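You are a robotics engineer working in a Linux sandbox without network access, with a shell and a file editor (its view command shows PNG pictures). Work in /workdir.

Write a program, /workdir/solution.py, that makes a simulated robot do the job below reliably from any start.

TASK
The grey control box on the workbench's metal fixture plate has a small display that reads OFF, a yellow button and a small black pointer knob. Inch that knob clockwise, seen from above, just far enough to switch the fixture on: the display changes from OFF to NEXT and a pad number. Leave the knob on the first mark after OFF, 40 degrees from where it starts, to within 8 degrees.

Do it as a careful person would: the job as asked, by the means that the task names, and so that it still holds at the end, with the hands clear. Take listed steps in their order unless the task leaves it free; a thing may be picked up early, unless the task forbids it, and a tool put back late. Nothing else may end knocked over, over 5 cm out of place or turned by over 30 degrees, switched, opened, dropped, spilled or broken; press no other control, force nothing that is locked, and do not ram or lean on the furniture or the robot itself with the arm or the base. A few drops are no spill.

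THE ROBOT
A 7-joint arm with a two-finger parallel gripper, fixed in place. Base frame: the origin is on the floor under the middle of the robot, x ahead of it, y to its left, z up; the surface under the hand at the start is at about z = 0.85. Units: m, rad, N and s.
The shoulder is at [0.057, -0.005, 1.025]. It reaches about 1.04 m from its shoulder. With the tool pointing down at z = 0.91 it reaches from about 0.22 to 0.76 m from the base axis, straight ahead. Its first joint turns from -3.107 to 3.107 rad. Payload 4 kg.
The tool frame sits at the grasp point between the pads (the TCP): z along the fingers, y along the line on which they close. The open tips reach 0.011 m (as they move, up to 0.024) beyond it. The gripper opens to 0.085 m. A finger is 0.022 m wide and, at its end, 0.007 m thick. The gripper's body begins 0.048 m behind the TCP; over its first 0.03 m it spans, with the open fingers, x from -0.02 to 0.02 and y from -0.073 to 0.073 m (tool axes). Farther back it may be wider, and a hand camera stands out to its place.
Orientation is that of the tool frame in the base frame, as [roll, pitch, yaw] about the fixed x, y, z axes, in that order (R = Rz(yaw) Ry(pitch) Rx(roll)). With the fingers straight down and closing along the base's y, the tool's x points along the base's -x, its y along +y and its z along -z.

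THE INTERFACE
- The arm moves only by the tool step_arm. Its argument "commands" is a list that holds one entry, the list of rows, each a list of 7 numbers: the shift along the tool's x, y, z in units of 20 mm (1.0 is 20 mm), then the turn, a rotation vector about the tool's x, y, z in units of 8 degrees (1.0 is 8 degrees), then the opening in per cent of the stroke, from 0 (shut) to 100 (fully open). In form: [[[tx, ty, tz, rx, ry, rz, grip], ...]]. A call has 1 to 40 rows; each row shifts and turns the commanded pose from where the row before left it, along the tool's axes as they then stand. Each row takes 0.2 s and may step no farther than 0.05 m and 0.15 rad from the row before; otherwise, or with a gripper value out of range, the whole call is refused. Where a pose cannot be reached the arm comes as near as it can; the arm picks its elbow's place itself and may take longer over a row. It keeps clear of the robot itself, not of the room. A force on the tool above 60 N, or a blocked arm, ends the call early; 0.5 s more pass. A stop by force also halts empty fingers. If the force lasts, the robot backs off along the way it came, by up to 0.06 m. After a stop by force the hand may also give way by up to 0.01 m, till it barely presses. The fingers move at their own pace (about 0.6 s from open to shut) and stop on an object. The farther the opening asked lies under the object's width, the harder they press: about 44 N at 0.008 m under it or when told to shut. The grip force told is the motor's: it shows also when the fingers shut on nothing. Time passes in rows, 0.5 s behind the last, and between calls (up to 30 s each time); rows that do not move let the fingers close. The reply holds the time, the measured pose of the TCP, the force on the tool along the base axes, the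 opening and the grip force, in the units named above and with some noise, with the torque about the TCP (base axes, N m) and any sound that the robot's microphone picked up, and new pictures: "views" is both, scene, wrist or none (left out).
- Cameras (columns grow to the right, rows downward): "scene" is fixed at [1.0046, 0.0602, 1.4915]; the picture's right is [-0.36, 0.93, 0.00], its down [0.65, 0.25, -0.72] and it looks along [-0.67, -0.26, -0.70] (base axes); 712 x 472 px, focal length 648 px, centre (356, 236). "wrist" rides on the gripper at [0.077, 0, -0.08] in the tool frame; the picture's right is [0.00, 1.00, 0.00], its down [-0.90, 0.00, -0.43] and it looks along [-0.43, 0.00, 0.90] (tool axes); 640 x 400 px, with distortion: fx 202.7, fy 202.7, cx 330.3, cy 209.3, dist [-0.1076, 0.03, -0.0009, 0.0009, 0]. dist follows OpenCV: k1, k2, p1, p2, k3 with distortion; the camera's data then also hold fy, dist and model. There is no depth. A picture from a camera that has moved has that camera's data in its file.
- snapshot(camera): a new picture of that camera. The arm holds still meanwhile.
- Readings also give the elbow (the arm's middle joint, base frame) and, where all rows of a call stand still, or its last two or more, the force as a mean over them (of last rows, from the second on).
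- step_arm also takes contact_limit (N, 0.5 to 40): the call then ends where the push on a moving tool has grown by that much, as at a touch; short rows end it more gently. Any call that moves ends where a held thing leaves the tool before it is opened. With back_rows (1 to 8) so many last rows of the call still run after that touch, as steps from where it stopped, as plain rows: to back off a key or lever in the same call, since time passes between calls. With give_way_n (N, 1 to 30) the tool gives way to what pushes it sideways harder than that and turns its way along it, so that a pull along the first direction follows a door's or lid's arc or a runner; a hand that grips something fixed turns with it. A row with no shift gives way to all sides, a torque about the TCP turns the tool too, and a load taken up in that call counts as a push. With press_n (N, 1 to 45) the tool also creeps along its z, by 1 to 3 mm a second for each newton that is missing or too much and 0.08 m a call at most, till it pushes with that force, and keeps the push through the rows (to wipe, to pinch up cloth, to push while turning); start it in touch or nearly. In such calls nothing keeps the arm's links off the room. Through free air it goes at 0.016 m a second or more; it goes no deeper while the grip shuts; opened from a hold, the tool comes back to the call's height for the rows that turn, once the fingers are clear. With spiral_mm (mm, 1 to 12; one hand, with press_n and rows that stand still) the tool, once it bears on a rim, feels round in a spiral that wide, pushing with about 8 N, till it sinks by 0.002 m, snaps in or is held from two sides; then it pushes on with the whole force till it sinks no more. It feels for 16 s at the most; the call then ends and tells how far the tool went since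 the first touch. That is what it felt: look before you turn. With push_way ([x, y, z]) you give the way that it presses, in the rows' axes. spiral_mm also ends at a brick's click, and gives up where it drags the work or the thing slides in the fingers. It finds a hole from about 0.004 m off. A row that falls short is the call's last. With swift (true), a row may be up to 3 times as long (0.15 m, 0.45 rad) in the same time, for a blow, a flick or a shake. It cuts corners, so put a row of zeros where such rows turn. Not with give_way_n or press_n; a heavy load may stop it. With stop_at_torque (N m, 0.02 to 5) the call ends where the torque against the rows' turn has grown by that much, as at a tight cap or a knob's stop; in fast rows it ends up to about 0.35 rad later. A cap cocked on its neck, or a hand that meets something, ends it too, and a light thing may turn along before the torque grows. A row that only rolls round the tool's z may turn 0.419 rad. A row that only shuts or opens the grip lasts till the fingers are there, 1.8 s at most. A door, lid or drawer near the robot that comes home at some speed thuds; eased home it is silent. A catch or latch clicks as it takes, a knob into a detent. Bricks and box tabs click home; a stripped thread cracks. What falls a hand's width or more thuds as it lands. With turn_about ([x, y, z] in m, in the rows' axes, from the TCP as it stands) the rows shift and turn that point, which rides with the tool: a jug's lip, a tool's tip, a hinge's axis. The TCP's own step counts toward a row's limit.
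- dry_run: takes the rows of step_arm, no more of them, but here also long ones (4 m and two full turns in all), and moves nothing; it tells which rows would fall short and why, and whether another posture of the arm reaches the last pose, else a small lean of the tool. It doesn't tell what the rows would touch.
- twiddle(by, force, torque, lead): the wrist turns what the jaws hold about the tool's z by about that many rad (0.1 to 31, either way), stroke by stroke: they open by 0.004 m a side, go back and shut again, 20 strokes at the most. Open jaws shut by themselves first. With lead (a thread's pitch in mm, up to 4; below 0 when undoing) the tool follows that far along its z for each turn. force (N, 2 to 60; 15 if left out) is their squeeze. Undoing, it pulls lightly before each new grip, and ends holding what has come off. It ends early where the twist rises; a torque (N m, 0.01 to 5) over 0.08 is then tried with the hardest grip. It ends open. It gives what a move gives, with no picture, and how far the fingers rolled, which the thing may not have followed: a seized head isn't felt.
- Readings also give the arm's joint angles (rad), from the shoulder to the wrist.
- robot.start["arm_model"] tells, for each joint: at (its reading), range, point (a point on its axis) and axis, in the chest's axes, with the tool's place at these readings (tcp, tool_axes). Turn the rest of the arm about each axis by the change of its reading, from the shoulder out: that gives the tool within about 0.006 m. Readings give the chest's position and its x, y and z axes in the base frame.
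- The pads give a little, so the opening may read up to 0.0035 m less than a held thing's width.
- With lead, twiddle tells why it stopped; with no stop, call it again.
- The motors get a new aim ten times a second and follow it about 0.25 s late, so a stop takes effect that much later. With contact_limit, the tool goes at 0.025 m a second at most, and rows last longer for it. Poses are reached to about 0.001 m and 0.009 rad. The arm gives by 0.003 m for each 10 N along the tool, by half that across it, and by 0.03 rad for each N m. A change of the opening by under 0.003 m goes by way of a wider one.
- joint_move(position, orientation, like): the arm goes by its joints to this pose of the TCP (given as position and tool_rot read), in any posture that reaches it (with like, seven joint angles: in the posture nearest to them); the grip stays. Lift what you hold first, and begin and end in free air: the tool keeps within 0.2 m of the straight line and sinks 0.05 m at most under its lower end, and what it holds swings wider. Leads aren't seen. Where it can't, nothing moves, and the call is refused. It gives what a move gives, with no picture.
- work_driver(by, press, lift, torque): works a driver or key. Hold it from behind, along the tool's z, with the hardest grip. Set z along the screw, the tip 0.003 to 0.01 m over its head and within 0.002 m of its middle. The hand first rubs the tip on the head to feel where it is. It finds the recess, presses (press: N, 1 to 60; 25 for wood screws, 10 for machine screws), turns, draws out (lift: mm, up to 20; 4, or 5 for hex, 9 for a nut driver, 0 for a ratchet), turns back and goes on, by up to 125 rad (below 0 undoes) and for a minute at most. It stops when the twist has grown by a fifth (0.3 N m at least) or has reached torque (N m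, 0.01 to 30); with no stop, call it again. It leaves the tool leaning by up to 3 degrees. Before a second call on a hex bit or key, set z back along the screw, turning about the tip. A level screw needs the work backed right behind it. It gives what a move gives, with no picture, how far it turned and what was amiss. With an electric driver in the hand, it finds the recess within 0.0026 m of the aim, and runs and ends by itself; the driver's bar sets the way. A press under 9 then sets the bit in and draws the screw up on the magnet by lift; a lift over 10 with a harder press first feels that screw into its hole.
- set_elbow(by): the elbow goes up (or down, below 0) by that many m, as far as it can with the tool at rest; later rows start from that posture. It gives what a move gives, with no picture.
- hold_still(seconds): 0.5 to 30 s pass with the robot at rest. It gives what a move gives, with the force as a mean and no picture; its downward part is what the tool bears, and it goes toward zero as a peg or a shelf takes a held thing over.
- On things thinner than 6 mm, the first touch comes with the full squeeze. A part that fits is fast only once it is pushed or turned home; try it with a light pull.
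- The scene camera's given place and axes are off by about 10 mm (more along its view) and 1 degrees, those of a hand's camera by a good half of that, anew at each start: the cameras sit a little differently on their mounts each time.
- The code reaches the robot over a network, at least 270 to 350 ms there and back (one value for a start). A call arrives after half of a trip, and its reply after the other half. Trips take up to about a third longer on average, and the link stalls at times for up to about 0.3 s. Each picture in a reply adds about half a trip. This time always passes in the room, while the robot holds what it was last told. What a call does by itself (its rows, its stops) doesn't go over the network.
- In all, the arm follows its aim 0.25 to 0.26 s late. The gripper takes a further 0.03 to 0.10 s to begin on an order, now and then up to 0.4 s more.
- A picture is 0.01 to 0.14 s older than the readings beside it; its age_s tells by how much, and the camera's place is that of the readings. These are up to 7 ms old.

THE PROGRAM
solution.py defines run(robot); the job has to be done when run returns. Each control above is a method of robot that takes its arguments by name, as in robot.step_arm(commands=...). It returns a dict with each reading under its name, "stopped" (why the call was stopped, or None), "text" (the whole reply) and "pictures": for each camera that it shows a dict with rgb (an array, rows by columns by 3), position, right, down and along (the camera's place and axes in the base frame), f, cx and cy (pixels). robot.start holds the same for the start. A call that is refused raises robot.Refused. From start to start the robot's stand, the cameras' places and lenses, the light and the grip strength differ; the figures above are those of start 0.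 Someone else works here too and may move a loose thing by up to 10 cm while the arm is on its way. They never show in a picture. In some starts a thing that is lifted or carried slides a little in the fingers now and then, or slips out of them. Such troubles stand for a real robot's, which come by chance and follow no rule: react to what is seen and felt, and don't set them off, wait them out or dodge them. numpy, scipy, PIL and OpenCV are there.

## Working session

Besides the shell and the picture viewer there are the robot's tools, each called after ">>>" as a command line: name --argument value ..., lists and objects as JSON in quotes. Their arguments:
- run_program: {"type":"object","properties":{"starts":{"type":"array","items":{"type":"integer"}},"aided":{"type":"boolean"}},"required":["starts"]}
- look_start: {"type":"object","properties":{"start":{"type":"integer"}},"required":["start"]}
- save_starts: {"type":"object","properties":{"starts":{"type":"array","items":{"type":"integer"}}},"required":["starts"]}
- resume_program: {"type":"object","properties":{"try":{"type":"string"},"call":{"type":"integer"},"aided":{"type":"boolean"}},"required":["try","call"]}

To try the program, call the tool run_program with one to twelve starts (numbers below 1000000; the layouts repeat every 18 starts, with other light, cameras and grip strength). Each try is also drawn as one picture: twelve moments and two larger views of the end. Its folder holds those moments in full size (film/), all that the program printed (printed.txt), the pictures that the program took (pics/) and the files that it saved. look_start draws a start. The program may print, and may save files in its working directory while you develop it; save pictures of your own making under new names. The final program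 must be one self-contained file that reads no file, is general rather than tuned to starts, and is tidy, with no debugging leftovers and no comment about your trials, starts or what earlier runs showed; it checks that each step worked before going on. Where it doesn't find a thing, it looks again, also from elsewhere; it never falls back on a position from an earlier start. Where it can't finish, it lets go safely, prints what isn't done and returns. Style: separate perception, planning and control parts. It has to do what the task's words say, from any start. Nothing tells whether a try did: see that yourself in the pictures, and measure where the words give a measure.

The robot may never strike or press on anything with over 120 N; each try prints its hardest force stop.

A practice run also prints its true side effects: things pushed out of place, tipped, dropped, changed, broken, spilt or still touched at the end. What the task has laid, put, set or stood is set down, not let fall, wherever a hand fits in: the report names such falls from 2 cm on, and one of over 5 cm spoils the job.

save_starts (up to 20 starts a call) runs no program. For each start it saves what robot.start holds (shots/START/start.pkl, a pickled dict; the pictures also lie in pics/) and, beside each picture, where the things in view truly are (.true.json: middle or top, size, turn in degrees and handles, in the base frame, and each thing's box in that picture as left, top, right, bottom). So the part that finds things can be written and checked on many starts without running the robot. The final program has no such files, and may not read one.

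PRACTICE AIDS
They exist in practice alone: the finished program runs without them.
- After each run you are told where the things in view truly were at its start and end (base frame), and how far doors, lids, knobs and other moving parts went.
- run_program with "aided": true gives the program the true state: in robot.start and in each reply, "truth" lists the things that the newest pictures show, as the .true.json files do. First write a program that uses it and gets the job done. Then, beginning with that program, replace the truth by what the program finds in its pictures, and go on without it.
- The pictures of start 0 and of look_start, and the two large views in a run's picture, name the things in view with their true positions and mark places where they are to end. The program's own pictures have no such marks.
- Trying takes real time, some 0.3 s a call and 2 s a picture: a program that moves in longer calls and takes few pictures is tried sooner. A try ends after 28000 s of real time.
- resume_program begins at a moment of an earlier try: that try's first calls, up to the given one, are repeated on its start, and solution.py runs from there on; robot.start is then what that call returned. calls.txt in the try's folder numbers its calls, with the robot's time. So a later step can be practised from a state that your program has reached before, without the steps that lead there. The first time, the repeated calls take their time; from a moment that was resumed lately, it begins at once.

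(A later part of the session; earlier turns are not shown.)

>>> run_program --starts '[1,2,4,6,9,11,12,13]' --aided true

```text
start 1: the program ran to its end; ended at 23 s after 14 calls; force stops 0; side effects: none; picture: runs/004_start1/film.png
truly, at the start (base frame, m): path selector middle [0.655, -0.135, 0.919], turned to 0.0 degrees (shut 0.0, open 120.0); path clear button middle [0.64, -0.188, 0.916], slid to -0.0 (shut 0.0, open 0.004); touch pad five middle [0.635, -0.04, 0.911], slid to -0.0 (shut 0.0, open 0.005); fixture key middle [0.587, 0.06, 0.941], turned -3.0 degrees; fixture key switch middle [0.601, 0.06, 0.941], turned to 90.0 degrees (shut 0.0, open 90.0); plain spare fixture key middle [0.571, 0.061, 0.909], turned to 0.0 degrees (shut 0.0, open 80.0); touch pad six middle [0.755, -0.06, 0.991], slid to -0.0 (shut 0.0, open 0.005); touch pad three middle [0.685, 0.06, 0.961], slid to -0.0 (shut 0.0, open 0.005); parts pallet middle [0.675, -0.4, 0.865], turned -90.0 degrees; touch pad four middle [0.8, 0.02, 1.071], slid to -0.0 (shut 0.0, open 0.005)
truly, at the end (base frame, m): path selector middle [0.655, -0.135, 0.919], turned to 0.0 degrees (shut 0.0, open 120.0); path clear button middle [0.64, -0.188, 0.916], slid to -0.0 (shut 0.0, open 0.004); touch pad six middle [0.755, -0.06, 0.991], slid to -0.0 (shut 0.0, open 0.005); touch pad five middle [0.635, -0.04, 0.911], slid to -0.0 (shut 0.0, open 0.005); touch pad three middle [0.685, 0.06, 0.961], slid to -0.0 (shut 0.0, open 0.005); fixture key middle [0.587, 0.06, 0.941], turned -3.0 degrees; touch pad four middle [0.8, 0.02, 1.071], slid to -0.0 (shut 0.0, open 0.005); plain spare fixture key middle [0.571, 0.061, 0.909], turned to 0.0 degrees (shut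 0.0, open 80.0); dull sleeve middle [0.83, -0.32, 0.881], turned -90.0 degrees; parts pallet middle [0.675, -0.4, 0.865], turned -90.0 degrees; touch pad one middle [0.645, 0.16, 0.921], slid to -0.0 (shut 0.0, open 0.005); parts carton middle [0.95, -0.015, 0.885], turned -87.0 degrees; dull sleeve middle [0.84, -0.4, 0.881], turned -90.0 degrees; polished sleeve middle [0.93, -0.33, 0.881], turned -90.0 degrees; polished sleeve middle [0.94, -0.415, 0.881], turned -90.0 degrees; teach pointer middle [0.65, 0.297, 0.926], turned -90.0 degrees
truly, parts that move: path selector turns from 0 (shut) to 120 (open) degrees: 0 at the start, 0 to 0 on the way, 0 at the end; path clear button slides from 0 (shut) to 4 (open) mm: -0 at the start, -0 to -0 on the way, -0 at the end; touch pad five slides from 0 (shut) to 5 (open) mm: -0 at the start, -0 to -0 on the way, -0 at the end; fixture key switch turns from 0 (shut) to 90 (open) degrees: 90 at the start, 90 to 90 on the way, 90 at the end; plain spare fixture key turns from 0 (shut) to 80 (open) degrees: 0 at the start, 0 to 0 on the way, 0 at the end; touch pad six slides from 0 (shut) to 5 (open) mm: -0 at the start, -0 to -0 on the way, -0 at the end; touch pad three slides from 0 (shut) to 5 (open) mm: -0 at the start, -0 to -0 on the way, -0 at the end; touch pad four slides from 0 (shut) to 5 (open) mm: -0 at the start, -0 to -0 on the way, -0 at the end
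joint 2.1 err [0.2 0.5 0.1] [-0.06 -0.17 -0.05] None [-0.318, 0.18, 0.044, 1.456, -0.101, 1.264, -2.327]
clock: 2.1
position: [0.5052, -0.1345, 1.1191]
tool_rot: [-3.028, 0.234, -2.693]
force: [0.0, -0.6, 0.3]
wrist_torque: [0.0, 0.01, 0.0]
width: 0.0853
gripper_force: 0.1
joint angles: [-0.318, 0.18, 0.044, 1.456, -0.101, 1.264, -2.327]
elbow: [0.1301, -0.0277, 1.4386]
chest position: [-0.0, -0.0002, 1.0249]
chest axes: [[1.0, 0.0, 0.0], [0.0, 1.0, 0.0], [0.0, 0.0, 1.0]]
move 5.3 err [-1.4  0.6 -0.6] [0.28 0.03 0.01] None [-0.25, 0.401, 0.049, 1.564, -0.106, 0.745, -2.351]
move 8.1 err [-0.7  0.6  0.1] [-0.02  0.11  0.2 ] None [-0.225, 0.789, 0.087, 0.773, -0.061, 1.58, -2.503]
move 13.0 err [ 0.2 -0.4 -0.5] [0.03 0.11 0.1 ] None [-0.307, 0.794, -0.222, 0.799, 0.157, 1.56, -1.07]
move 16.0 err [-0.2 -0.1  0.8] [-0.05 -0.13  0.09] None [-0.532, 1.009, -0.3, 0.482, -0.159, 1.822, -1.248]
move 19.5 err [-0.1 -1.1 -0. ] [-0.01  0.09  0.2 ] None [-0.215, 0.396, -0.045, 1.606, 0.136, 0.714, -1.824]
move 22.2 err [-0.2 -0.5  0. ] [ 0.21 -0.    0.08] None [-0.243, 0.785, -0.045, 0.846, 0.031, 1.513, -1.883]

start 2: the program ran to its end; ended at 36 s after 14 calls; force stops 0; side effects: none; picture: runs/004_start2/film.png
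truly, at the start (base frame, m): path selector middle [0.655, -0.085, 0.919], turned to 0.0 degrees (shut 0.0, open 120.0); fixture key middle [0.587, 0.11, 0.941], turned -3.0 degrees; fixture key switch middle [0.601, 0.11, 0.941], turned to 90.0 degrees (shut 0.0, open 90.0); plain spare fixture key middle [0.571, 0.111, 0.909], turned to 0.0 degrees (shut 0.0, open 80.0); touch pad three middle [0.685, 0.11, 0.961], slid to -0.0 (shut 0.0, open 0.005); touch pad five middle [0.635, 0.01, 0.911], slid to -0.0 (shut 0.0, open 0.005); touch pad one middle [0.645, 0.21, 0.921], slid to -0.0 (shut 0.0, open 0.005); touch pad six middle [0.755, -0.01, 0.991], slid to -0.0 (shut 0.0, open 0.005); touch pad four middle [0.8, 0.07, 1.071], slid to -0.0 (shut 0.0, open 0.005); touch pad two middle [0.785, 0.2, 1.021], slid to -0.0 (shut 0.0, open 0.005); path clear button middle [0.64, -0.138, 0.916], slid to -0.0 (shut 0.0, open 0.004); teach pointer middle [0.65, 0.347, 0.926], turned -90.0 degrees; pointer stand middle [0.65, 0.35, 0.88], turned -90.0 degrees; left bench drawer middle [0.513, 0.117, 0.703], slid to 0.0 (shut 0.0, open 0.4)
truly, at the end (base frame, m): path selector middle [0.655, -0.085, 0.919], turned to 0.0 degrees (shut 0.0, open 120.0); path clear button middle [0.64, -0.138, 0.916], slid to -0.0 (shut 0.0, open 0.004); touch pad six middle [0.755, -0.01, 0.991], slid to -0.0 (shut 0.0, open 0.005); touch pad five middle [0.635, 0.01, 0.911], slid to -0.0 (shut 0.0, open 0.005); touch pad three middle [0.685, 0.11, 0.961], slid to -0.0 (shut 0.0, open 0.005); fixture key switch middle [0.601, 0.11, 0.941], turned to 90.0 degrees (shut 0.0, open 90.0); fixture key middle [0.587, 0.11, 0.941], turned -3.0 degrees; touch pad four middle [0.8, 0.07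, 1.071], slid to -0.0 (shut 0.0, open 0.005); plain spare fixture key middle [0.571, 0.111, 0.909], turned to 0.0 degrees (shut 0.0, open 80.0); dull sleeve middle [0.83, -0.27, 0.881], turned -90.0 degrees; parts pallet middle [0.675, -0.35, 0.865], turned -90.0 degrees; touch pad two middle [0.785, 0.2, 1.021], slid to -0.0 (shut 0.0, open 0.005); parts carton middle [0.95, 0.035, 0.885], turned -87.0 degrees; dull sleeve middle [0.84, -0.35, 0.881], turned -90.0 degrees; polished sleeve middle [0.93, -0.28, 0.881], turned -90.0 degrees; dull sleeve middle [0.825, -0.43, 0.881], turned -90.0 degrees
truly, parts that move: path selector turns from 0 (shut) to 120 (open) degrees: 0 at the start, 0 to 0 on the way, 0 at the end; fixture key switch turns from 0 (shut) to 90 (open) degrees: 90 at the start, 90 to 90 on the way, 90 at the end; plain spare fixture key turns from 0 (shut) to 80 (open) degrees: 0 at the start, 0 to 0 on the way, 0 at the end; touch pad three slides from 0 (shut) to 5 (open) mm: -0 at the start, -0 to -0 on the way, -0 at the end; touch pad five slides from 0 (shut) to 5 (open) mm: -0 at the start, -0 to -0 on the way, -0 at the end; touch pad one slides from 0 (shut) to 5 (open) mm: -0 at the start, -0 to -0 on the way, -0 at the end; touch pad six slides from 0 (shut) to 5 (open) mm: -0 at the start, -0 to -0 on the way, -0 at the end; touch pad four slides from 0 (shut) to 5 (open) mm: -0 at the start, -0 to -0 on the way, -0 at the end
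joint 15.2 err [ 0.3 -0.2  0.4] [-0.14  0.02  0.1 ] None [-0.257, 0.147, -0.03, 1.497, -0.056, 1.243, -2.464]
clock: 15.2
position: [0.5053, -0.0852, 1.1194]
tool_rot: [-3.026, 0.237, -2.69]
force: [0.0, -0.4, 0.2]
wrist_torque: [-0.02, 0.0, 0.0]
width: 0.0852
gripper_force: 0.1
joint angles: [-0.257, 0.147, -0.03, 1.497, -0.056, 1.243, -2.464]
elbow: [0.1172, -0.0216, 1.4407]
chest position: [-0.0, 0.0001, 1.0249]
chest axes: [[1.0, 0.0, 0.0], [0.0, 1.0, 0.0], [0.0, 0.0, 1.0]]
move 18.4 err [-1.6  0.6 -0.6] [-0.05 -0.05 -0.08] None [-0.175, 0.377, -0.003, 1.602, 0.005, 0.726, -2.538]
move 21.2 err [-0.2  0.2 -0.9] [ 0.09  0.   -0.2 ] None [-0.161, 0.759, 0.044, 0.834, -0.031, 1.55, -2.602]
move 26.2 err [-0.2  0.  -0.1] [0.09 0.11 0.1 ] None [-0.237, 0.766, -0.241, 0.855, 0.164, 1.536, -1.162]
move 29.2 err [-0.1 -0.2 -0. ] [-0.2   0.1   0.25] None [-0.494, 0.923, -0.318, 0.672, -0.169, 1.693, -1.295]
move 32.6 err [ 0.3 -0.4  0.6] [-0.07  0.05  0.1 ] None [-0.11, 0.382, -0.056, 1.625, 0.215, 0.724, -1.988]
move 35.4 err [ 0.2 -0.1  0.5] [-0.21  0.17  0.37] None [-0.169, 0.752, -0.056, 0.911, 0.037, 1.475, -1.963]

start 4: the program ran to its end; ended at 22 s after 14 calls; force stops 0; side effects: none; picture: runs/004_start4/film.png
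truly, at the start (base frame, m): path selector middle [0.655, -0.135, 0.919], turned to 0.0 degrees (shut 0.0, open 120.0); path clear button middle [0.64, -0.188, 0.916], slid to -0.0 (shut 0.0, open 0.004); parts pallet middle [0.675, -0.4, 0.865], turned -90.0 degrees; touch pad five middle [0.635, -0.04, 0.911], slid to -0.0 (shut 0.0, open 0.005); fixture key middle [0.587, 0.06, 0.941], turned -3.0 degrees
truly, at the end (base frame, m): path selector middle [0.655, -0.135, 0.919], turned to 0.0 degrees (shut 0.0, open 120.0); path clear button middle [0.64, -0.188, 0.916], slid to -0.0 (shut 0.0, open 0.004); touch pad six middle [0.755, -0.06, 0.991], slid to -0.0 (shut 0.0, open 0.005); touch pad five middle [0.635, -0.04, 0.911], slid to -0.0 (shut 0.0, open 0.005); touch pad three middle [0.685, 0.06, 0.961], slid to -0.0 (shut 0.0, open 0.005); touch pad four middle [0.8, 0.02, 1.071], slid to -0.0 (shut 0.0, open 0.005); plain spare fixture key middle [0.571, 0.061, 0.909], turned to 0.0 degrees (shut 0.0, open 80.0); dull sleeve middle [0.83, -0.32, 0.881], turned -90.0 degrees; parts pallet middle [0.675, -0.4, 0.865], turned -90.0 degrees; touch pad two middle [0.785, 0.15, 1.021], slid to -0.0 (shut 0.0, open 0.005); parts carton middle [0.95, -0.015, 0.885], turned -87.0 degrees; dull sleeve middle [0.84, -0.4, 0.881], turned -90.0 degrees; polished sleeve middle [0.93, -0.33, 0.881], turned -90.0 degrees; polished sleeve middle [0.94, -0.415, 0.881], turned -90.0 degrees; teach pointer middle [0.65, 0.297, 0.926], turned -90.0 degrees; ink pad middle [1.035, -0.33, 0.856], turned -86.0 degrees
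truly, parts that move: path selector turns from 0 (shut) to 120 (open) degrees: 0 at the start, 0 to 0 on the way, 0 at the end; path clear button slides from 0 (shut) to 4 (open) mm: -0 at the start, -0 to -0 on the way, -0 at the end; touch pad five slides from 0 (shut) to 5 (open) mm: -0 at the start, -0 to -0 on the way, -0 at the end; fixture key switch turns from 0 (shut) to 90 (open) degrees: 90 at the start, 90 to 90 on the way, 90 at the end; touch pad six slides from 0 (shut) to 5 (open) mm: -0 at the start, -0 to -0 on the way, -0 at the end; plain spare fixture key turns from 0 (shut) to 80 (open) degrees: 0 at the start, 0 to 0 on the way, 0 at the end; touch pad three slides from 0 (shut) to 5 (open) mm: -0 at the start, -0 to -0 on the way, -0 at the end; touch pad four slides from 0 (shut) to 5 (open) mm: -0 at the start, -0 to -0 on the way, -0 at the end
joint 2.0 err [ 0.3  0.2 -0.4] [-0.04 -0.15  0.06] None [-0.318, 0.18, 0.047, 1.457, -0.103, 1.26, -2.321]
clock: 2.0
position: [0.5053, -0.1348, 1.1186]
tool_rot: [-3.028, 0.234, -2.691]
force: [0.4, 0.5, -0.8]
wrist_torque: [0.01, 0.01, 0.0]
width: 0.0852
gripper_force: 0.0
joint angles: [-0.318, 0.18, 0.047, 1.457, -0.103, 1.26, -2.321]
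elbow: [0.1315, -0.031, 1.4372]
chest position: [0.0001, 0.0001, 1.0246]
chest axes: [[1.0, 0.0001, 0.0], [-0.0001, 1.0, 0.0], [0.0, 0.0, 1.0]]
move 5.1 err [ 0.3  0.8 -0.3] [0.09 0.06 0.11] None [-0.246, 0.405, 0.052, 1.56, -0.105, 0.747, -2.353]
move 7.9 err [0.9 0.8 0.3] [ 0.09 -0.17 -0.08] None [-0.223, 0.799, 0.089, 0.752, -0.063, 1.595, -2.51]
move 12.8 err [-0.3  0.   0.2] [-0.02  0.23  0.16] None [-0.309, 0.794, -0.225, 0.801, 0.157, 1.562, -1.07]
move 15.7 err [ 0.3 -0.4  0.1] [-0.05 -0.02  0.09] None [-0.532, 1.014, -0.304, 0.473, -0.157, 1.827, -1.25]
move 19.1 err [-0.4 -0.7  0.8] [0.1  0.2  0.15] None [-0.222, 0.394, -0.052, 1.604, 0.134, 0.717, -1.822]
move 21.8 err [ 0.  -0.3  0.7] [-0.26  0.12  0.31] None [-0.234, 0.778, -0.023, 0.859, 0.016, 1.501, -1.873]

start 6: the program ran to its end; ended at 39 s after 14 calls; force stops 0; side effects: none; picture: runs/004_start6/film.png
truly, at the start (base frame, m): path selector middle [0.705, -0.085, 0.919], turned to 0.0 degrees (shut 0.0, open 120.0); fixture key middle [0.637, 0.11, 0.941], turned -3.0 degrees; fixture key switch middle [0.651, 0.11, 0.941], turned to 90.0 degrees (shut 0.0, open 90.0); plain spare fixture key middle [0.621, 0.111, 0.909], turned to 0.0 degrees (shut 0.0, open 80.0); touch pad five middle [0.685, 0.01, 0.911], slid to -0.0 (shut 0.0, open 0.005); touch pad three middle [0.735, 0.11, 0.961], slid to -0.0 (shut 0.0, open 0.005); touch pad one middle [0.695, 0.21, 0.921], slid to -0.0 (shut 0.0, open 0.005); path clear button middle [0.69, -0.138, 0.916], slid to -0.0 (shut 0.0, open 0.004); touch pad six middle [0.805, -0.01, 0.991], slid to -0.0 (shut 0.0, open 0.005); touch pad four middle [0.85, 0.07, 1.071], slid to -0.0 (shut 0.0, open 0.005); touch pad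 two middle [0.835, 0.2, 1.021], slid to -0.0 (shut 0.0, open 0.005)
truly, at the end (base frame, m): path selector middle [0.705, -0.085, 0.919], turned to 0.0 degrees (shut 0.0, open 120.0); path clear button middle [0.69, -0.138, 0.916], slid to -0.0 (shut 0.0, open 0.004); touch pad six middle [0.805, -0.01, 0.991], slid to -0.0 (shut 0.0, open 0.005); touch pad five middle [0.685, 0.01, 0.911], slid to -0.0 (shut 0.0, open 0.005); touch pad three middle [0.735, 0.11, 0.961], slid to -0.0 (shut 0.0, open 0.005); touch pad four middle [0.85, 0.07, 1.071], slid to -0.0 (shut 0.0, open 0.005); dull sleeve middle [0.88, -0.27, 0.881], turned -90.0 degrees; parts pallet middle [0.725, -0.35, 0.865], turned -90.0 degrees; touch pad two middle [0.835, 0.2, 1.021], slid to -0.0 (shut 0.0, open 0.005); parts carton middle [1.0, 0.035, 0.885], turned -87.0 degrees; dull sleeve middle [0.89, -0.35, 0.881], turned -90.0 degrees; polished sleeve middle [0.98, -0.28, 0.881], turned -90.0 degrees; dull sleeve middle [0.875, -0.43, 0.881], turned -90.0 degrees; polished sleeve middle [0.99, -0.365, 0.881], turned -90.0 degrees; ink pad middle [1.085, -0.28, 0.856], turned -86.0 degrees
truly, parts that move: path selector turns from 0 (shut) to 120 (open) degrees: 0 at the start, 0 to 0 on the way, 0 at the end; fixture key switch turns from 0 (shut) to 90 (open) degrees: 90 at the start, 90 to 90 on the way, 90 at the end; plain spare fixture key turns from 0 (shut) to 80 (open) degrees: 0 at the start, 0 to 0 on the way, 0 at the end; touch pad five slides from 0 (shut) to 5 (open) mm: -0 at the start, -0 to -0 on the way, -0 at the end; touch pad three slides from 0 (shut) to 5 (open) mm: -0 at the start, -0 to -0 on the way, -0 at the end; touch pad one slides from 0 (shut) to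 5 (open) mm: -0 at the start, -0 to -0 on the way, -0 at the end; path clear button slides from 0 (shut) to 4 (open) mm: -0 at the start, -0 to -0 on the way, -0 at the end; touch pad six slides from 0 (shut) to 5 (open) mm: -0 at the start, -0 to -0 on the way, -0 at the end
joint 15.0 err [-0.1 -0.7  0.1] [-0.08 -0.12  0.34] None [-0.209, 0.265, -0.007, 1.347, -0.051, 1.274, -2.489]
clock: 15.0
position: [0.5549, -0.0857, 1.1191]
tool_rot: [-3.026, 0.234, -2.686]
force: [-0.8, 0.9, 0.3]
wrist_torque: [-0.02, 0.02, 0.04]
width: 0.085
gripper_force: 0.0
joint angles: [-0.209, 0.265, -0.007, 1.347, -0.051, 1.274, -2.489]
elbow: [0.1649, -0.0266, 1.4314]
chest position: [0.0, 0.0, 1.0247]
chest axes: [[1.0, 0.0, 0.0], [0.0, 1.0, 0.0], [0.0, 0.0, 1.0]]
move 18.1 err [-0.   1.7 -1.1] [-0.01 -0.02  0.02] None [-0.131, 0.49, 0.033, 1.424, -0.01, 0.791, -2.543]
move 21.0 err [-0.5  0.6  0.2] [-0.09 -0.06  0.09] None [-0.147, 0.956, 0.073, 0.433, -0.059, 1.754, -2.611]
move 26.0 err [ 0.1 -0.2  0.2] [ 0.02 -0.    0.1 ] None [-0.171, 0.948, -0.171, 0.482, 0.14, 1.719, -1.129]
move 31.7 err [-1.3  0.4  0.5] [-0.33 -0.08  0.09] None [-0.351, 1.187, 0.838, 0.045, -1.283, 2.046, -1.372]
move 35.4 err [-0.2 -0.6  0.8] [-0.07  0.06  0.4 ] None [0.634, 0.789, 1.344, 1.482, -0.942, 1.07, -1.147]
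move 38.4 err [-0.2 -0.3 -0.3] [-0.09 -0.23  0.19] None [0.127, 1.035, 1.157, 0.585, -0.941, 1.806, -1.672]

start 9: the program ran to its end; ended at 40 s after 14 calls; force stops 0; side effects: none; picture: runs/004_start9/film.png
truly, at the start (base frame, m): path selector middle [0.705, -0.085, 0.919], turned to 0.0 degrees (shut 0.0, open 120.0); fixture key middle [0.637, 0.11, 0.941], turned -3.0 degrees; fixture key switch middle [0.651, 0.11, 0.941], turned to 90.0 degrees (shut 0.0, open 90.0); plain spare fixture key middle [0.621, 0.111, 0.909], turned to 0.0 degrees (shut 0.0, open 80.0); touch pad five middle [0.685, 0.01, 0.911], slid to -0.0 (shut 0.0, open 0.005); touch pad three middle [0.735, 0.11, 0.961], slid to -0.0 (shut 0.0, open 0.005); path clear button middle [0.69, -0.138, 0.916], slid to -0.0 (shut 0.0, open 0.004); touch pad one middle [0.695, 0.21, 0.921], slid to -0.0 (shut 0.0, open 0.005); touch pad six middle [0.805, -0.01, 0.991], slid to -0.0 (shut 0.0, open 0.005); touch pad four middle [0.85, 0.07, 1.071], slid to -0.0 (shut 0.0, open 0.005); left bench drawer middle [0.563, 0.117, 0.703], slid to 0.0 (shut 0.0, open 0.4); touch pad two middle [0.835, 0.2, 1.021], slid to -0.0 (shut 0.0, open 0.005); teach pointer middle [0.7, 0.347, 0.926], turned -90.0 degrees
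truly, at the end (base frame, m): path selector middle [0.705, -0.085, 0.919], turned to 0.0 degrees (shut 0.0, open 120.0); path clear button middle [0.69, -0.138, 0.916], slid to -0.0 (shut 0.0, open 0.004); touch pad six middle [0.805, -0.01, 0.991], slid to -0.0 (shut 0.0, open 0.005); touch pad five middle [0.685, 0.01, 0.911], slid to -0.0 (shut 0.0, open 0.005); touch pad three middle [0.735, 0.11, 0.961], slid to -0.0 (shut 0.0, open 0.005); fixture key middle [0.637, 0.11, 0.941], turned -3.0 degrees; touch pad four middle [0.85, 0.07, 1.071], slid to -0.0 (shut 0.0, open 0.005); plain spare fixture key middle [0.621, 0.111, 0.909], turned to 0.0 degrees (shut 0.0, open 80.0); dull sleeve middle [0.88, -0.27, 0.881], turned -90.0 degrees; parts pallet middle [0.725, -0.35, 0.865], turned -90.0 degrees; touch pad one middle [0.695, 0.21, 0.921], slid to -0.0 (shut 0.0, open 0.005); parts carton middle [1.0, 0.035, 0.885], turned -87.0 degrees; dull sleeve middle [0.89, -0.35, 0.881], turned -90.0 degrees; polished sleeve middle [0.98, -0.28, 0.881], turned -90.0 degrees; polished sleeve middle [0.99, -0.365, 0.881], turned -90.0 degrees; ink pad middle [1.085, -0.28, 0.856], turned -86.0 degrees
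truly, parts that move: path selector turns from 0 (shut) to 120 (open) degrees: 0 at the start, 0 to 0 on the way, 0 at the end; fixture key switch turns from 0 (shut) to 90 (open) degrees: 90 at the start, 90 to 90 on the way, 90 at the end; plain spare fixture key turns from 0 (shut) to 80 (open) degrees: 0 at the start, 0 to 0 on the way, 0 at the end; touch pad five slides from 0 (shut) to 5 (open) mm: -0 at the start, -0 to -0 on the way, -0 at the end; touch pad three slides from 0 (shut) to 5 (open) mm: -0 at the start, -0 to -0 on the way, -0 at the end; path clear button slides from 0 (shut) to 4 (open) mm: -0 at the start, -0 to -0 on the way, -0 at the end; touch pad one slides from 0 (shut) to 5 (open) mm: -0 at the start, -0 to -0 on the way, -0 at the end; touch pad six slides from 0 (shut) to 5 (open) mm: -0 at the start, -0 to -0 on the way, -0 at the end
joint 15.6 err [ 0.4  0.3 -0.1] [-0.11 -0.13  0.23] None [-0.216, 0.265, -0.019, 1.347, -0.044, 1.274, -2.496]
clock: 15.6
position: [0.5554, -0.0847, 1.1189]
tool_rot: [-3.026, 0.234, -2.688]
force: [0.3, -0.4, -0.6]
wrist_torque: [0.02, -0.02, 0.0]
width: 0.0853
gripper_force: 0.1
joint angles: [-0.216, 0.265, -0.019, 1.347, -0.044, 1.274, -2.496]
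elbow: [0.1658, -0.0315, 1.4313]
chest position: [0.0001, 0.0002, 1.0249]
chest axes: [[1.0, 0.0, 0.0], [0.0, 1.0, 0.0], [0.0, 0.0, 1.0]]
move 18.7 err [-1.2  1.6  0.2] [-0.2   0.    0.13] None [-0.138, 0.485, 0.023, 1.429, 0.002, 0.789, -2.55]
move 21.6 err [ 0.   1.1 -0.8] [0.21 0.23 0.32] None [-0.152, 0.955, 0.059, 0.438, -0.054, 1.749, -2.611]
move 26.5 err [-0.3 -0.7  0.4] [-0.09  0.11 -0.02] None [-0.164, 0.942, -0.124, 0.485, 0.098, 1.716, -1.117]
move 32.3 err [-1.4 -0.2 -0.8] [-0.28 -0.08  0.09] None [-0.354, 1.192, 0.871, 0.035, -1.319, 2.049, -1.377]
move 36.0 err [ 0.2 -0.1 -0.2] [0.21 0.3  0.1 ] None [0.642, 0.826, 1.401, 1.478, -0.998, 1.115, -1.122]
move 38.9 err [ 0.3 -0.4  0.9] [0.09 0.11 0.02] None [0.126, 1.045, 1.201, 0.574, -0.988, 1.826, -1.669]

start 11: the program ran to its end; ended at 36 s after 14 calls; force stops 0; side effects: none; picture: runs/004_start11/film.png
truly, at the start (base frame, m): path selector middle [0.655, -0.085, 0.919], turned to 0.0 degrees (shut 0.0, open 120.0); fixture key middle [0.587, 0.11, 0.941], turned -3.0 degrees; fixture key switch middle [0.601, 0.11, 0.941], turned to 90.0 degrees (shut 0.0, open 90.0); plain spare fixture key middle [0.571, 0.111, 0.909], turned to 0.0 degrees (shut 0.0, open 80.0); teach pointer middle [0.65, 0.347, 0.926], turned -90.0 degrees; touch pad one middle [0.645, 0.21, 0.921], slid to -0.0 (shut 0.0, open 0.005); pointer stand middle [0.65, 0.35, 0.88], turned -90.0 degrees; touch pad three middle [0.685, 0.11, 0.961], slid to -0.0 (shut 0.0, open 0.005)
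truly, at the end (base frame, m): path selector middle [0.655, -0.085, 0.919], turned to 0.0 degrees (shut 0.0, open 120.0); path clear button middle [0.64, -0.138, 0.916], slid to -0.0 (shut 0.0, open 0.004); touch pad six middle [0.755, -0.01, 0.991], slid to -0.0 (shut 0.0, open 0.005); touch pad five middle [0.635, 0.01, 0.911], slid to -0.0 (shut 0.0, open 0.005); touch pad three middle [0.685, 0.11, 0.961], slid to -0.0 (shut 0.0, open 0.005); fixture key switch middle [0.601, 0.11, 0.941], turned to 90.0 degrees (shut 0.0, open 90.0); fixture key middle [0.587, 0.11, 0.941], turned -3.0 degrees; touch pad four middle [0.8, 0.07, 1.071], slid to -0.0 (shut 0.0, open 0.005); plain spare fixture key middle [0.571, 0.111, 0.909], turned to 0.0 degrees (shut 0.0, open 80.0); dull sleeve middle [0.83, -0.27, 0.881], turned -90.0 degrees; parts pallet middle [0.675, -0.35, 0.865], turned -90.0 degrees; parts carton middle [0.95, 0.035, 0.885], turned -87.0 degrees; dull sleeve middle [0.84, -0.35, 0.881], turned -90.0 degrees; polished sleeve middle [0.93, -0.28, 0.881], turned -90.0 degrees; dull sleeve middle [0.825, -0.43, 0.881], turned -90.0 degrees; polished sleeve middle [0.94, -0.365, 0.881], turned -90.0 degrees
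truly, parts that move: path selector turns from 0 (shut) to 120 (open) degrees: 0 at the start, 0 to 0 on the way, 0 at the end; fixture key switch turns from 0 (shut) to 90 (open) degrees: 90 at the start, 90 to 90 on the way, 90 at the end; plain spare fixture key turns from 0 (shut) to 80 (open) degrees: 0 at the start, 0 to 0 on the way, 0 at the end; touch pad one slides from 0 (shut) to 5 (open) mm: -0 at the start, -0 to -0 on the way, -0 at the end; touch pad three slides from 0 (shut) to 5 (open) mm: -0 at the start, -0 to -0 on the way, -0 at the end; path clear button slides from 0 (shut) to 4 (open) mm: -0 at the start, -0 to -0 on the way, -0 at the end; touch pad five slides from 0 (shut) to 5 (open) mm: -0 at the start, -0 to -0 on the way, -0 at the end; touch pad six slides from 0 (shut) to 5 (open) mm: -0 at the start, -0 to -0 on the way, -0 at the end
joint 14.8 err [ 0.3 -0.1  0.2] [-0.09  0.13  0.03] None [-0.152, 0.141, 0.094, 1.503, -0.08, 1.241, -2.445]
clock: 14.8
position: [0.5053, -0.0851, 1.1192]
tool_rot: [-3.027, 0.239, -2.691]
force: [-0.1, 0.2, 0.3]
wrist_torque: [0.02, 0.02, 0.03]
width: 0.0851
gripper_force: 0.2
joint angles: [-0.152, 0.141, 0.094, 1.503, -0.08, 1.241, -2.445]
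elbow: [0.1159, -0.0134, 1.442]
chest position: [0.0, -0.0001, 1.0248]
chest axes: [[1.0, 0.0, 0.0], [0.0, 1.0, 0.0], [0.0, 0.0, 1.0]]
move 18.1 err [ 1.2 -1.  -1.3] [ 0.32 -0.05  0.14] None [-0.152, 0.386, 0.038, 1.592, -0.033, 0.733, -2.498]
move 21.0 err [1.  0.1 0.1] [-0.03  0.17 -0.08] None [-0.143, 0.759, 0.087, 0.833, -0.063, 1.55, -2.587]
move 26.1 err [ 0.6 -0.7 -0.3] [ 0.21  0.23 -0.07] None [-0.236, 0.771, -0.234, 0.848, 0.161, 1.541, -1.162]
move 29.1 err [ 0.5 -0.7 -0.3] [-0.1  -0.02 -0.01] None [-0.492, 0.927, -0.311, 0.665, -0.173, 1.698, -1.297]
move 32.5 err [ 0.4 -0.6  0.6] [-0.01 -0.11  0.04] None [-0.103, 0.384, -0.047, 1.623, 0.211, 0.726, -1.986]
move 35.4 err [-0.4 -0.9  0.2] [-0.09  0.    0.19] None [-0.166, 0.752, -0.047, 0.909, 0.033, 1.478, -1.963]

start 12: the program ran to its end; ended at 26 s after 14 calls; force stops 0; side effects: none; picture: runs/004_start12/film.png
truly, at the start (base frame, m): path selector middle [0.705, -0.085, 0.919], turned to 0.0 degrees (shut 0.0, open 120.0)
truly, at the end (base frame, m): path selector middle [0.705, -0.085, 0.919], turned to 0.0 degrees (shut 0.0, open 120.0); path clear button middle [0.69, -0.138, 0.916], slid to -0.0 (shut 0.0, open 0.004); touch pad six middle [0.805, -0.01, 0.991], slid to -0.0 (shut 0.0, open 0.005); touch pad five middle [0.685, 0.01, 0.911], slid to -0.0 (shut 0.0, open 0.005); touch pad three middle [0.735, 0.11, 0.961], slid to -0.0 (shut 0.0, open 0.005); fixture key middle [0.637, 0.11, 0.941], turned -3.0 degrees; dull sleeve middle [0.88, -0.27, 0.881], turned -90.0 degrees; parts pallet middle [0.725, -0.35, 0.865], turned -90.0 degrees; touch pad two middle [0.835, 0.2, 1.021], slid to -0.0 (shut 0.0, open 0.005); parts carton middle [1.0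, 0.035, 0.885], turned -87.0 degrees; dull sleeve middle [0.89, -0.35, 0.881], turned -90.0 degrees; polished sleeve middle [0.98, -0.28, 0.881], turned -90.0 degrees; polished sleeve middle [0.99, -0.365, 0.881], turned -90.0 degrees; ink pad middle [1.085, -0.28, 0.856], turned -86.0 degrees
truly, parts that move: path selector turns from 0 (shut) to 120 (open) degrees: 0 at the start, 0 to 0 on the way, 0 at the end; path clear button slides from 0 (shut) to 4 (open) mm: -0 at the start, -0 to -0 on the way, -0 at the end; touch pad five slides from 0 (shut) to 5 (open) mm: -0 at the start, -0 to -0 on the way, -0 at the end; touch pad six slides from 0 (shut) to 5 (open) mm: -0 at the start, -0 to -0 on the way, -0 at the end; plain spare fixture key turns from 0 (shut) to 80 (open) degrees: 0 at the start, 0 to 0 on the way, 0 at the end; touch pad three slides from 0 (shut) to 5 (open) mm: -0 at the start, -0 to -0 on the way, -0 at the end; touch pad one slides from 0 (shut) to 5 (open) mm: -0 at the start, -0 to -0 on the way, -0 at the end; touch pad two slides from 0 (shut) to 5 (open) mm: -0 at the start, -0 to -0 on the way, -0 at the end
joint 2.5 err [ 0.1  0.4 -0.1] [0.08 0.13 0.03] None [-0.232, 0.264, -0.037, 1.349, -0.045, 1.271, -2.498]
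clock: 2.5
position: [0.5551, -0.0846, 1.1189]
tool_rot: [-3.03, 0.239, -2.691]
force: [0.0, -0.6, 0.2]
wrist_torque: [0.0, -0.05, 0.0]
width: 0.0852
gripper_force: 0.0
joint angles: [-0.232, 0.264, -0.037, 1.349, -0.045, 1.271, -2.498]
elbow: [0.1633, -0.0299, 1.4299]
chest position: [-0.0, 0.0, 1.0248]
chest axes: [[1.0, 0.0001, 0.0], [-0.0001, 1.0, 0.0], [0.0, 0.0, 1.0]]
move 5.6 err [-0.2  0.2  1.5] [0.28 0.03 0.01] None [-0.157, 0.489, 0.003, 1.415, 0.002, 0.801, -2.546]
move 8.5 err [-0.7  0.6  0.2] [-0.03  0.23  0.2 ] None [-0.154, 0.948, 0.049, 0.449, -0.042, 1.742, -2.615]
move 13.4 err [-0.3 -0.3  0.8] [ 0.02 -0.11  0.1 ] None [-0.164, 0.942, -0.134, 0.485, 0.112, 1.716, -1.121]
move 19.1 err [-1.5  0.3  0.3] [-0.33 -0.19 -0.01] None [-0.353, 1.189, 0.862, 0.038, -1.307, 2.049, -1.377]
move 22.7 err [ 0.2 -0.8 -0.2] [-0.01  0.25 -0.  ] None [0.644, 0.829, 1.41, 1.48, -1.005, 1.117, -1.119]
move 25.5 err [-0.1 -0.2  1.2] [ 0.09 -0.17 -0.03] None [0.127, 1.047, 1.208, 0.571, -0.99, 1.829, -1.67]

start 13: the program ran to its end; ended at 36 s after 14 calls; force stops 0; side effects: none; picture: runs/004_start13/film.png
truly, at the start (base frame, m): path selector middle [0.655, -0.135, 0.919], turned to 0.0 degrees (shut 0.0, open 120.0); fixture key middle [0.587, 0.06, 0.941], turned -3.0 degrees; plain spare fixture key middle [0.571, 0.061, 0.909], turned to 0.0 degrees (shut 0.0, open 80.0); touch pad one middle [0.645, 0.16, 0.921], slid to -0.0 (shut 0.0, open 0.005); touch pad three middle [0.685, 0.06, 0.961], slid to -0.0 (shut 0.0, open 0.005); teach pointer middle [0.65, 0.297, 0.926], turned -90.0 degrees; touch pad five middle [0.635, -0.04, 0.911], slid to -0.0 (shut 0.0, open 0.005)
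truly, at the end (base frame, m): path selector middle [0.655, -0.135, 0.919], turned to 0.0 degrees (shut 0.0, open 120.0); path clear button middle [0.64, -0.188, 0.916], slid to -0.0 (shut 0.0, open 0.004); touch pad six middle [0.755, -0.06, 0.991], slid to -0.0 (shut 0.0, open 0.005); touch pad five middle [0.635, -0.04, 0.911], slid to -0.0 (shut 0.0, open 0.005); touch pad three middle [0.685, 0.06, 0.961], slid to -0.0 (shut 0.0, open 0.005); fixture key middle [0.587, 0.06, 0.941], turned -3.0 degrees; touch pad four middle [0.8, 0.02, 1.071], slid to -0.0 (shut 0.0, open 0.005); plain spare fixture key middle [0.571, 0.061, 0.909], turned to 0.0 degrees (shut 0.0, open 80.0); dull sleeve middle [0.83, -0.32, 0.881], turned -90.0 degrees; parts pallet middle [0.675, -0.4, 0.865], turned -90.0 degrees; touch pad one middle [0.645, 0.16, 0.921], slid to -0.0 (shut 0.0, open 0.005); touch pad two middle [0.785, 0.15, 1.021], slid to -0.0 (shut 0.0, open 0.005); parts carton middle [0.95, -0.015, 0.885], turned -87.0 degrees; dull sleeve middle [0.84, -0.4, 0.881], turned -90.0 degrees; polished sleeve middle [0.93, -0.33, 0.881], turned -90.0 degrees; dull sleeve middle [0.825, -0.48, 0.881], turned -90.0 degrees
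truly, parts that move: path selector turns from 0 (shut) to 120 (open) degrees: 0 at the start, 0 to 0 on the way, 0 at the end; plain spare fixture key turns from 0 (shut) to 80 (open) degrees: 0 at the start, 0 to 0 on the way, 0 at the end; touch pad one slides from 0 (shut) to 5 (open) mm: -0 at the start, -0 to -0 on the way, -0 at the end; touch pad three slides from 0 (shut) to 5 (open) mm: -0 at the start, -0 to -0 on the way, -0 at the end; touch pad five slides from 0 (shut) to 5 (open) mm: -0 at the start, -0 to -0 on the way, -0 at the end; path clear button slides from 0 (shut) to 4 (open) mm: -0 at the start, -0 to -0 on the way, -0 at the end; touch pad six slides from 0 (shut) to 5 (open) mm: -0 at the start, -0 to -0 on the way, -0 at the end; touch pad four slides from 0 (shut) to 5 (open) mm: -0 at the start, -0 to -0 on the way, -0 at the end
joint 15.5 err [ 0.   0.2 -0.3] [-0.28 -0.13  0.23] None [-0.323, 0.178, 0.038, 1.461, -0.098, 1.258, -2.323]
clock: 15.5
position: [0.505, -0.1348, 1.1187]
tool_rot: [-3.023, 0.234, -2.688]
force: [0.3, 0.0, -0.4]
wrist_torque: [0.01, 0.01, -0.01]
width: 0.085
gripper_force: 0.0
joint angles: [-0.323, 0.178, 0.038, 1.461, -0.098, 1.258, -2.323]
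elbow: [0.1309, -0.0292, 1.4419]
chest position: [-0.0002, 0.0001, 1.0246]
chest axes: [[1.0, 0.0, 0.0], [0.0, 1.0, 0.0], [0.0, 0.0, 1.0]]
move 18.6 err [ 0.5 -0.1 -2. ] [-0.05 -0.11 -0.06] None [-0.248, 0.407, 0.047, 1.562, -0.096, 0.74, -2.361]
move 21.3 err [-0.1 -0.4 -1.3] [ 0.03 -0.23  0.03] None [-0.216, 0.796, 0.117, 0.764, -0.08, 1.587, -2.498]
move 26.3 err [ 0.7 -0.1  0.7] [ 0.21 -0.    0.1 ] None [-0.297, 0.796, -0.199, 0.791, 0.143, 1.567, -1.066]
move 29.3 err [-1.1  0.6  0.3] [-0.21  0.1  -0.01] None [-0.532, 1.004, -0.283, 0.496, -0.176, 1.815, -1.243]
move 32.7 err [-0.1 -1.1  0.6] [-0.01 -0.   -0.01] None [-0.223, 0.396, -0.059, 1.604, 0.145, 0.716, -1.834]
move 35.4 err [-0.4  0.4 -0.2] [ 0.09 -0.    0.31] None [-0.237, 0.782, -0.031, 0.855, 0.021, 1.506, -1.876]
```

```bash
cd /workdir; python3 - <<'E'
import pickle,numpy as np
from PIL import Image, ImageDraw
S=[1,2,4,6,9,11,12,13]
W=Image.new('RGB',(270*7,220*8))
for j,s in enumerate(S):
    K,log=pickle.load(open(f'runs/004_start{s}/log.pkl','rb'))
    for i,(n,r) in enumerate(log[1:]):
        im=Image.fromarray(r['pictures']['wrist']['rgb'][90:310,195:465]); ImageDraw.Draw(im).text((5,5),f'{s} {n}',fill=(255,0,0))
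        W.paste(im,(270*i,220*j))
W.save('pics/w.png')
print(r.keys(), r['text'], r['pictures']['wrist'].keys())
E
```

```text
dict_keys(['stopped', 'text', 'taken', 'truth', 'pictures']) taken dict_keys(['position', 'right', 'down', 'along', 'f', 'cx', 'cy', 'fy', 'dist', 'model', 'age_s', 'rgb'])
```

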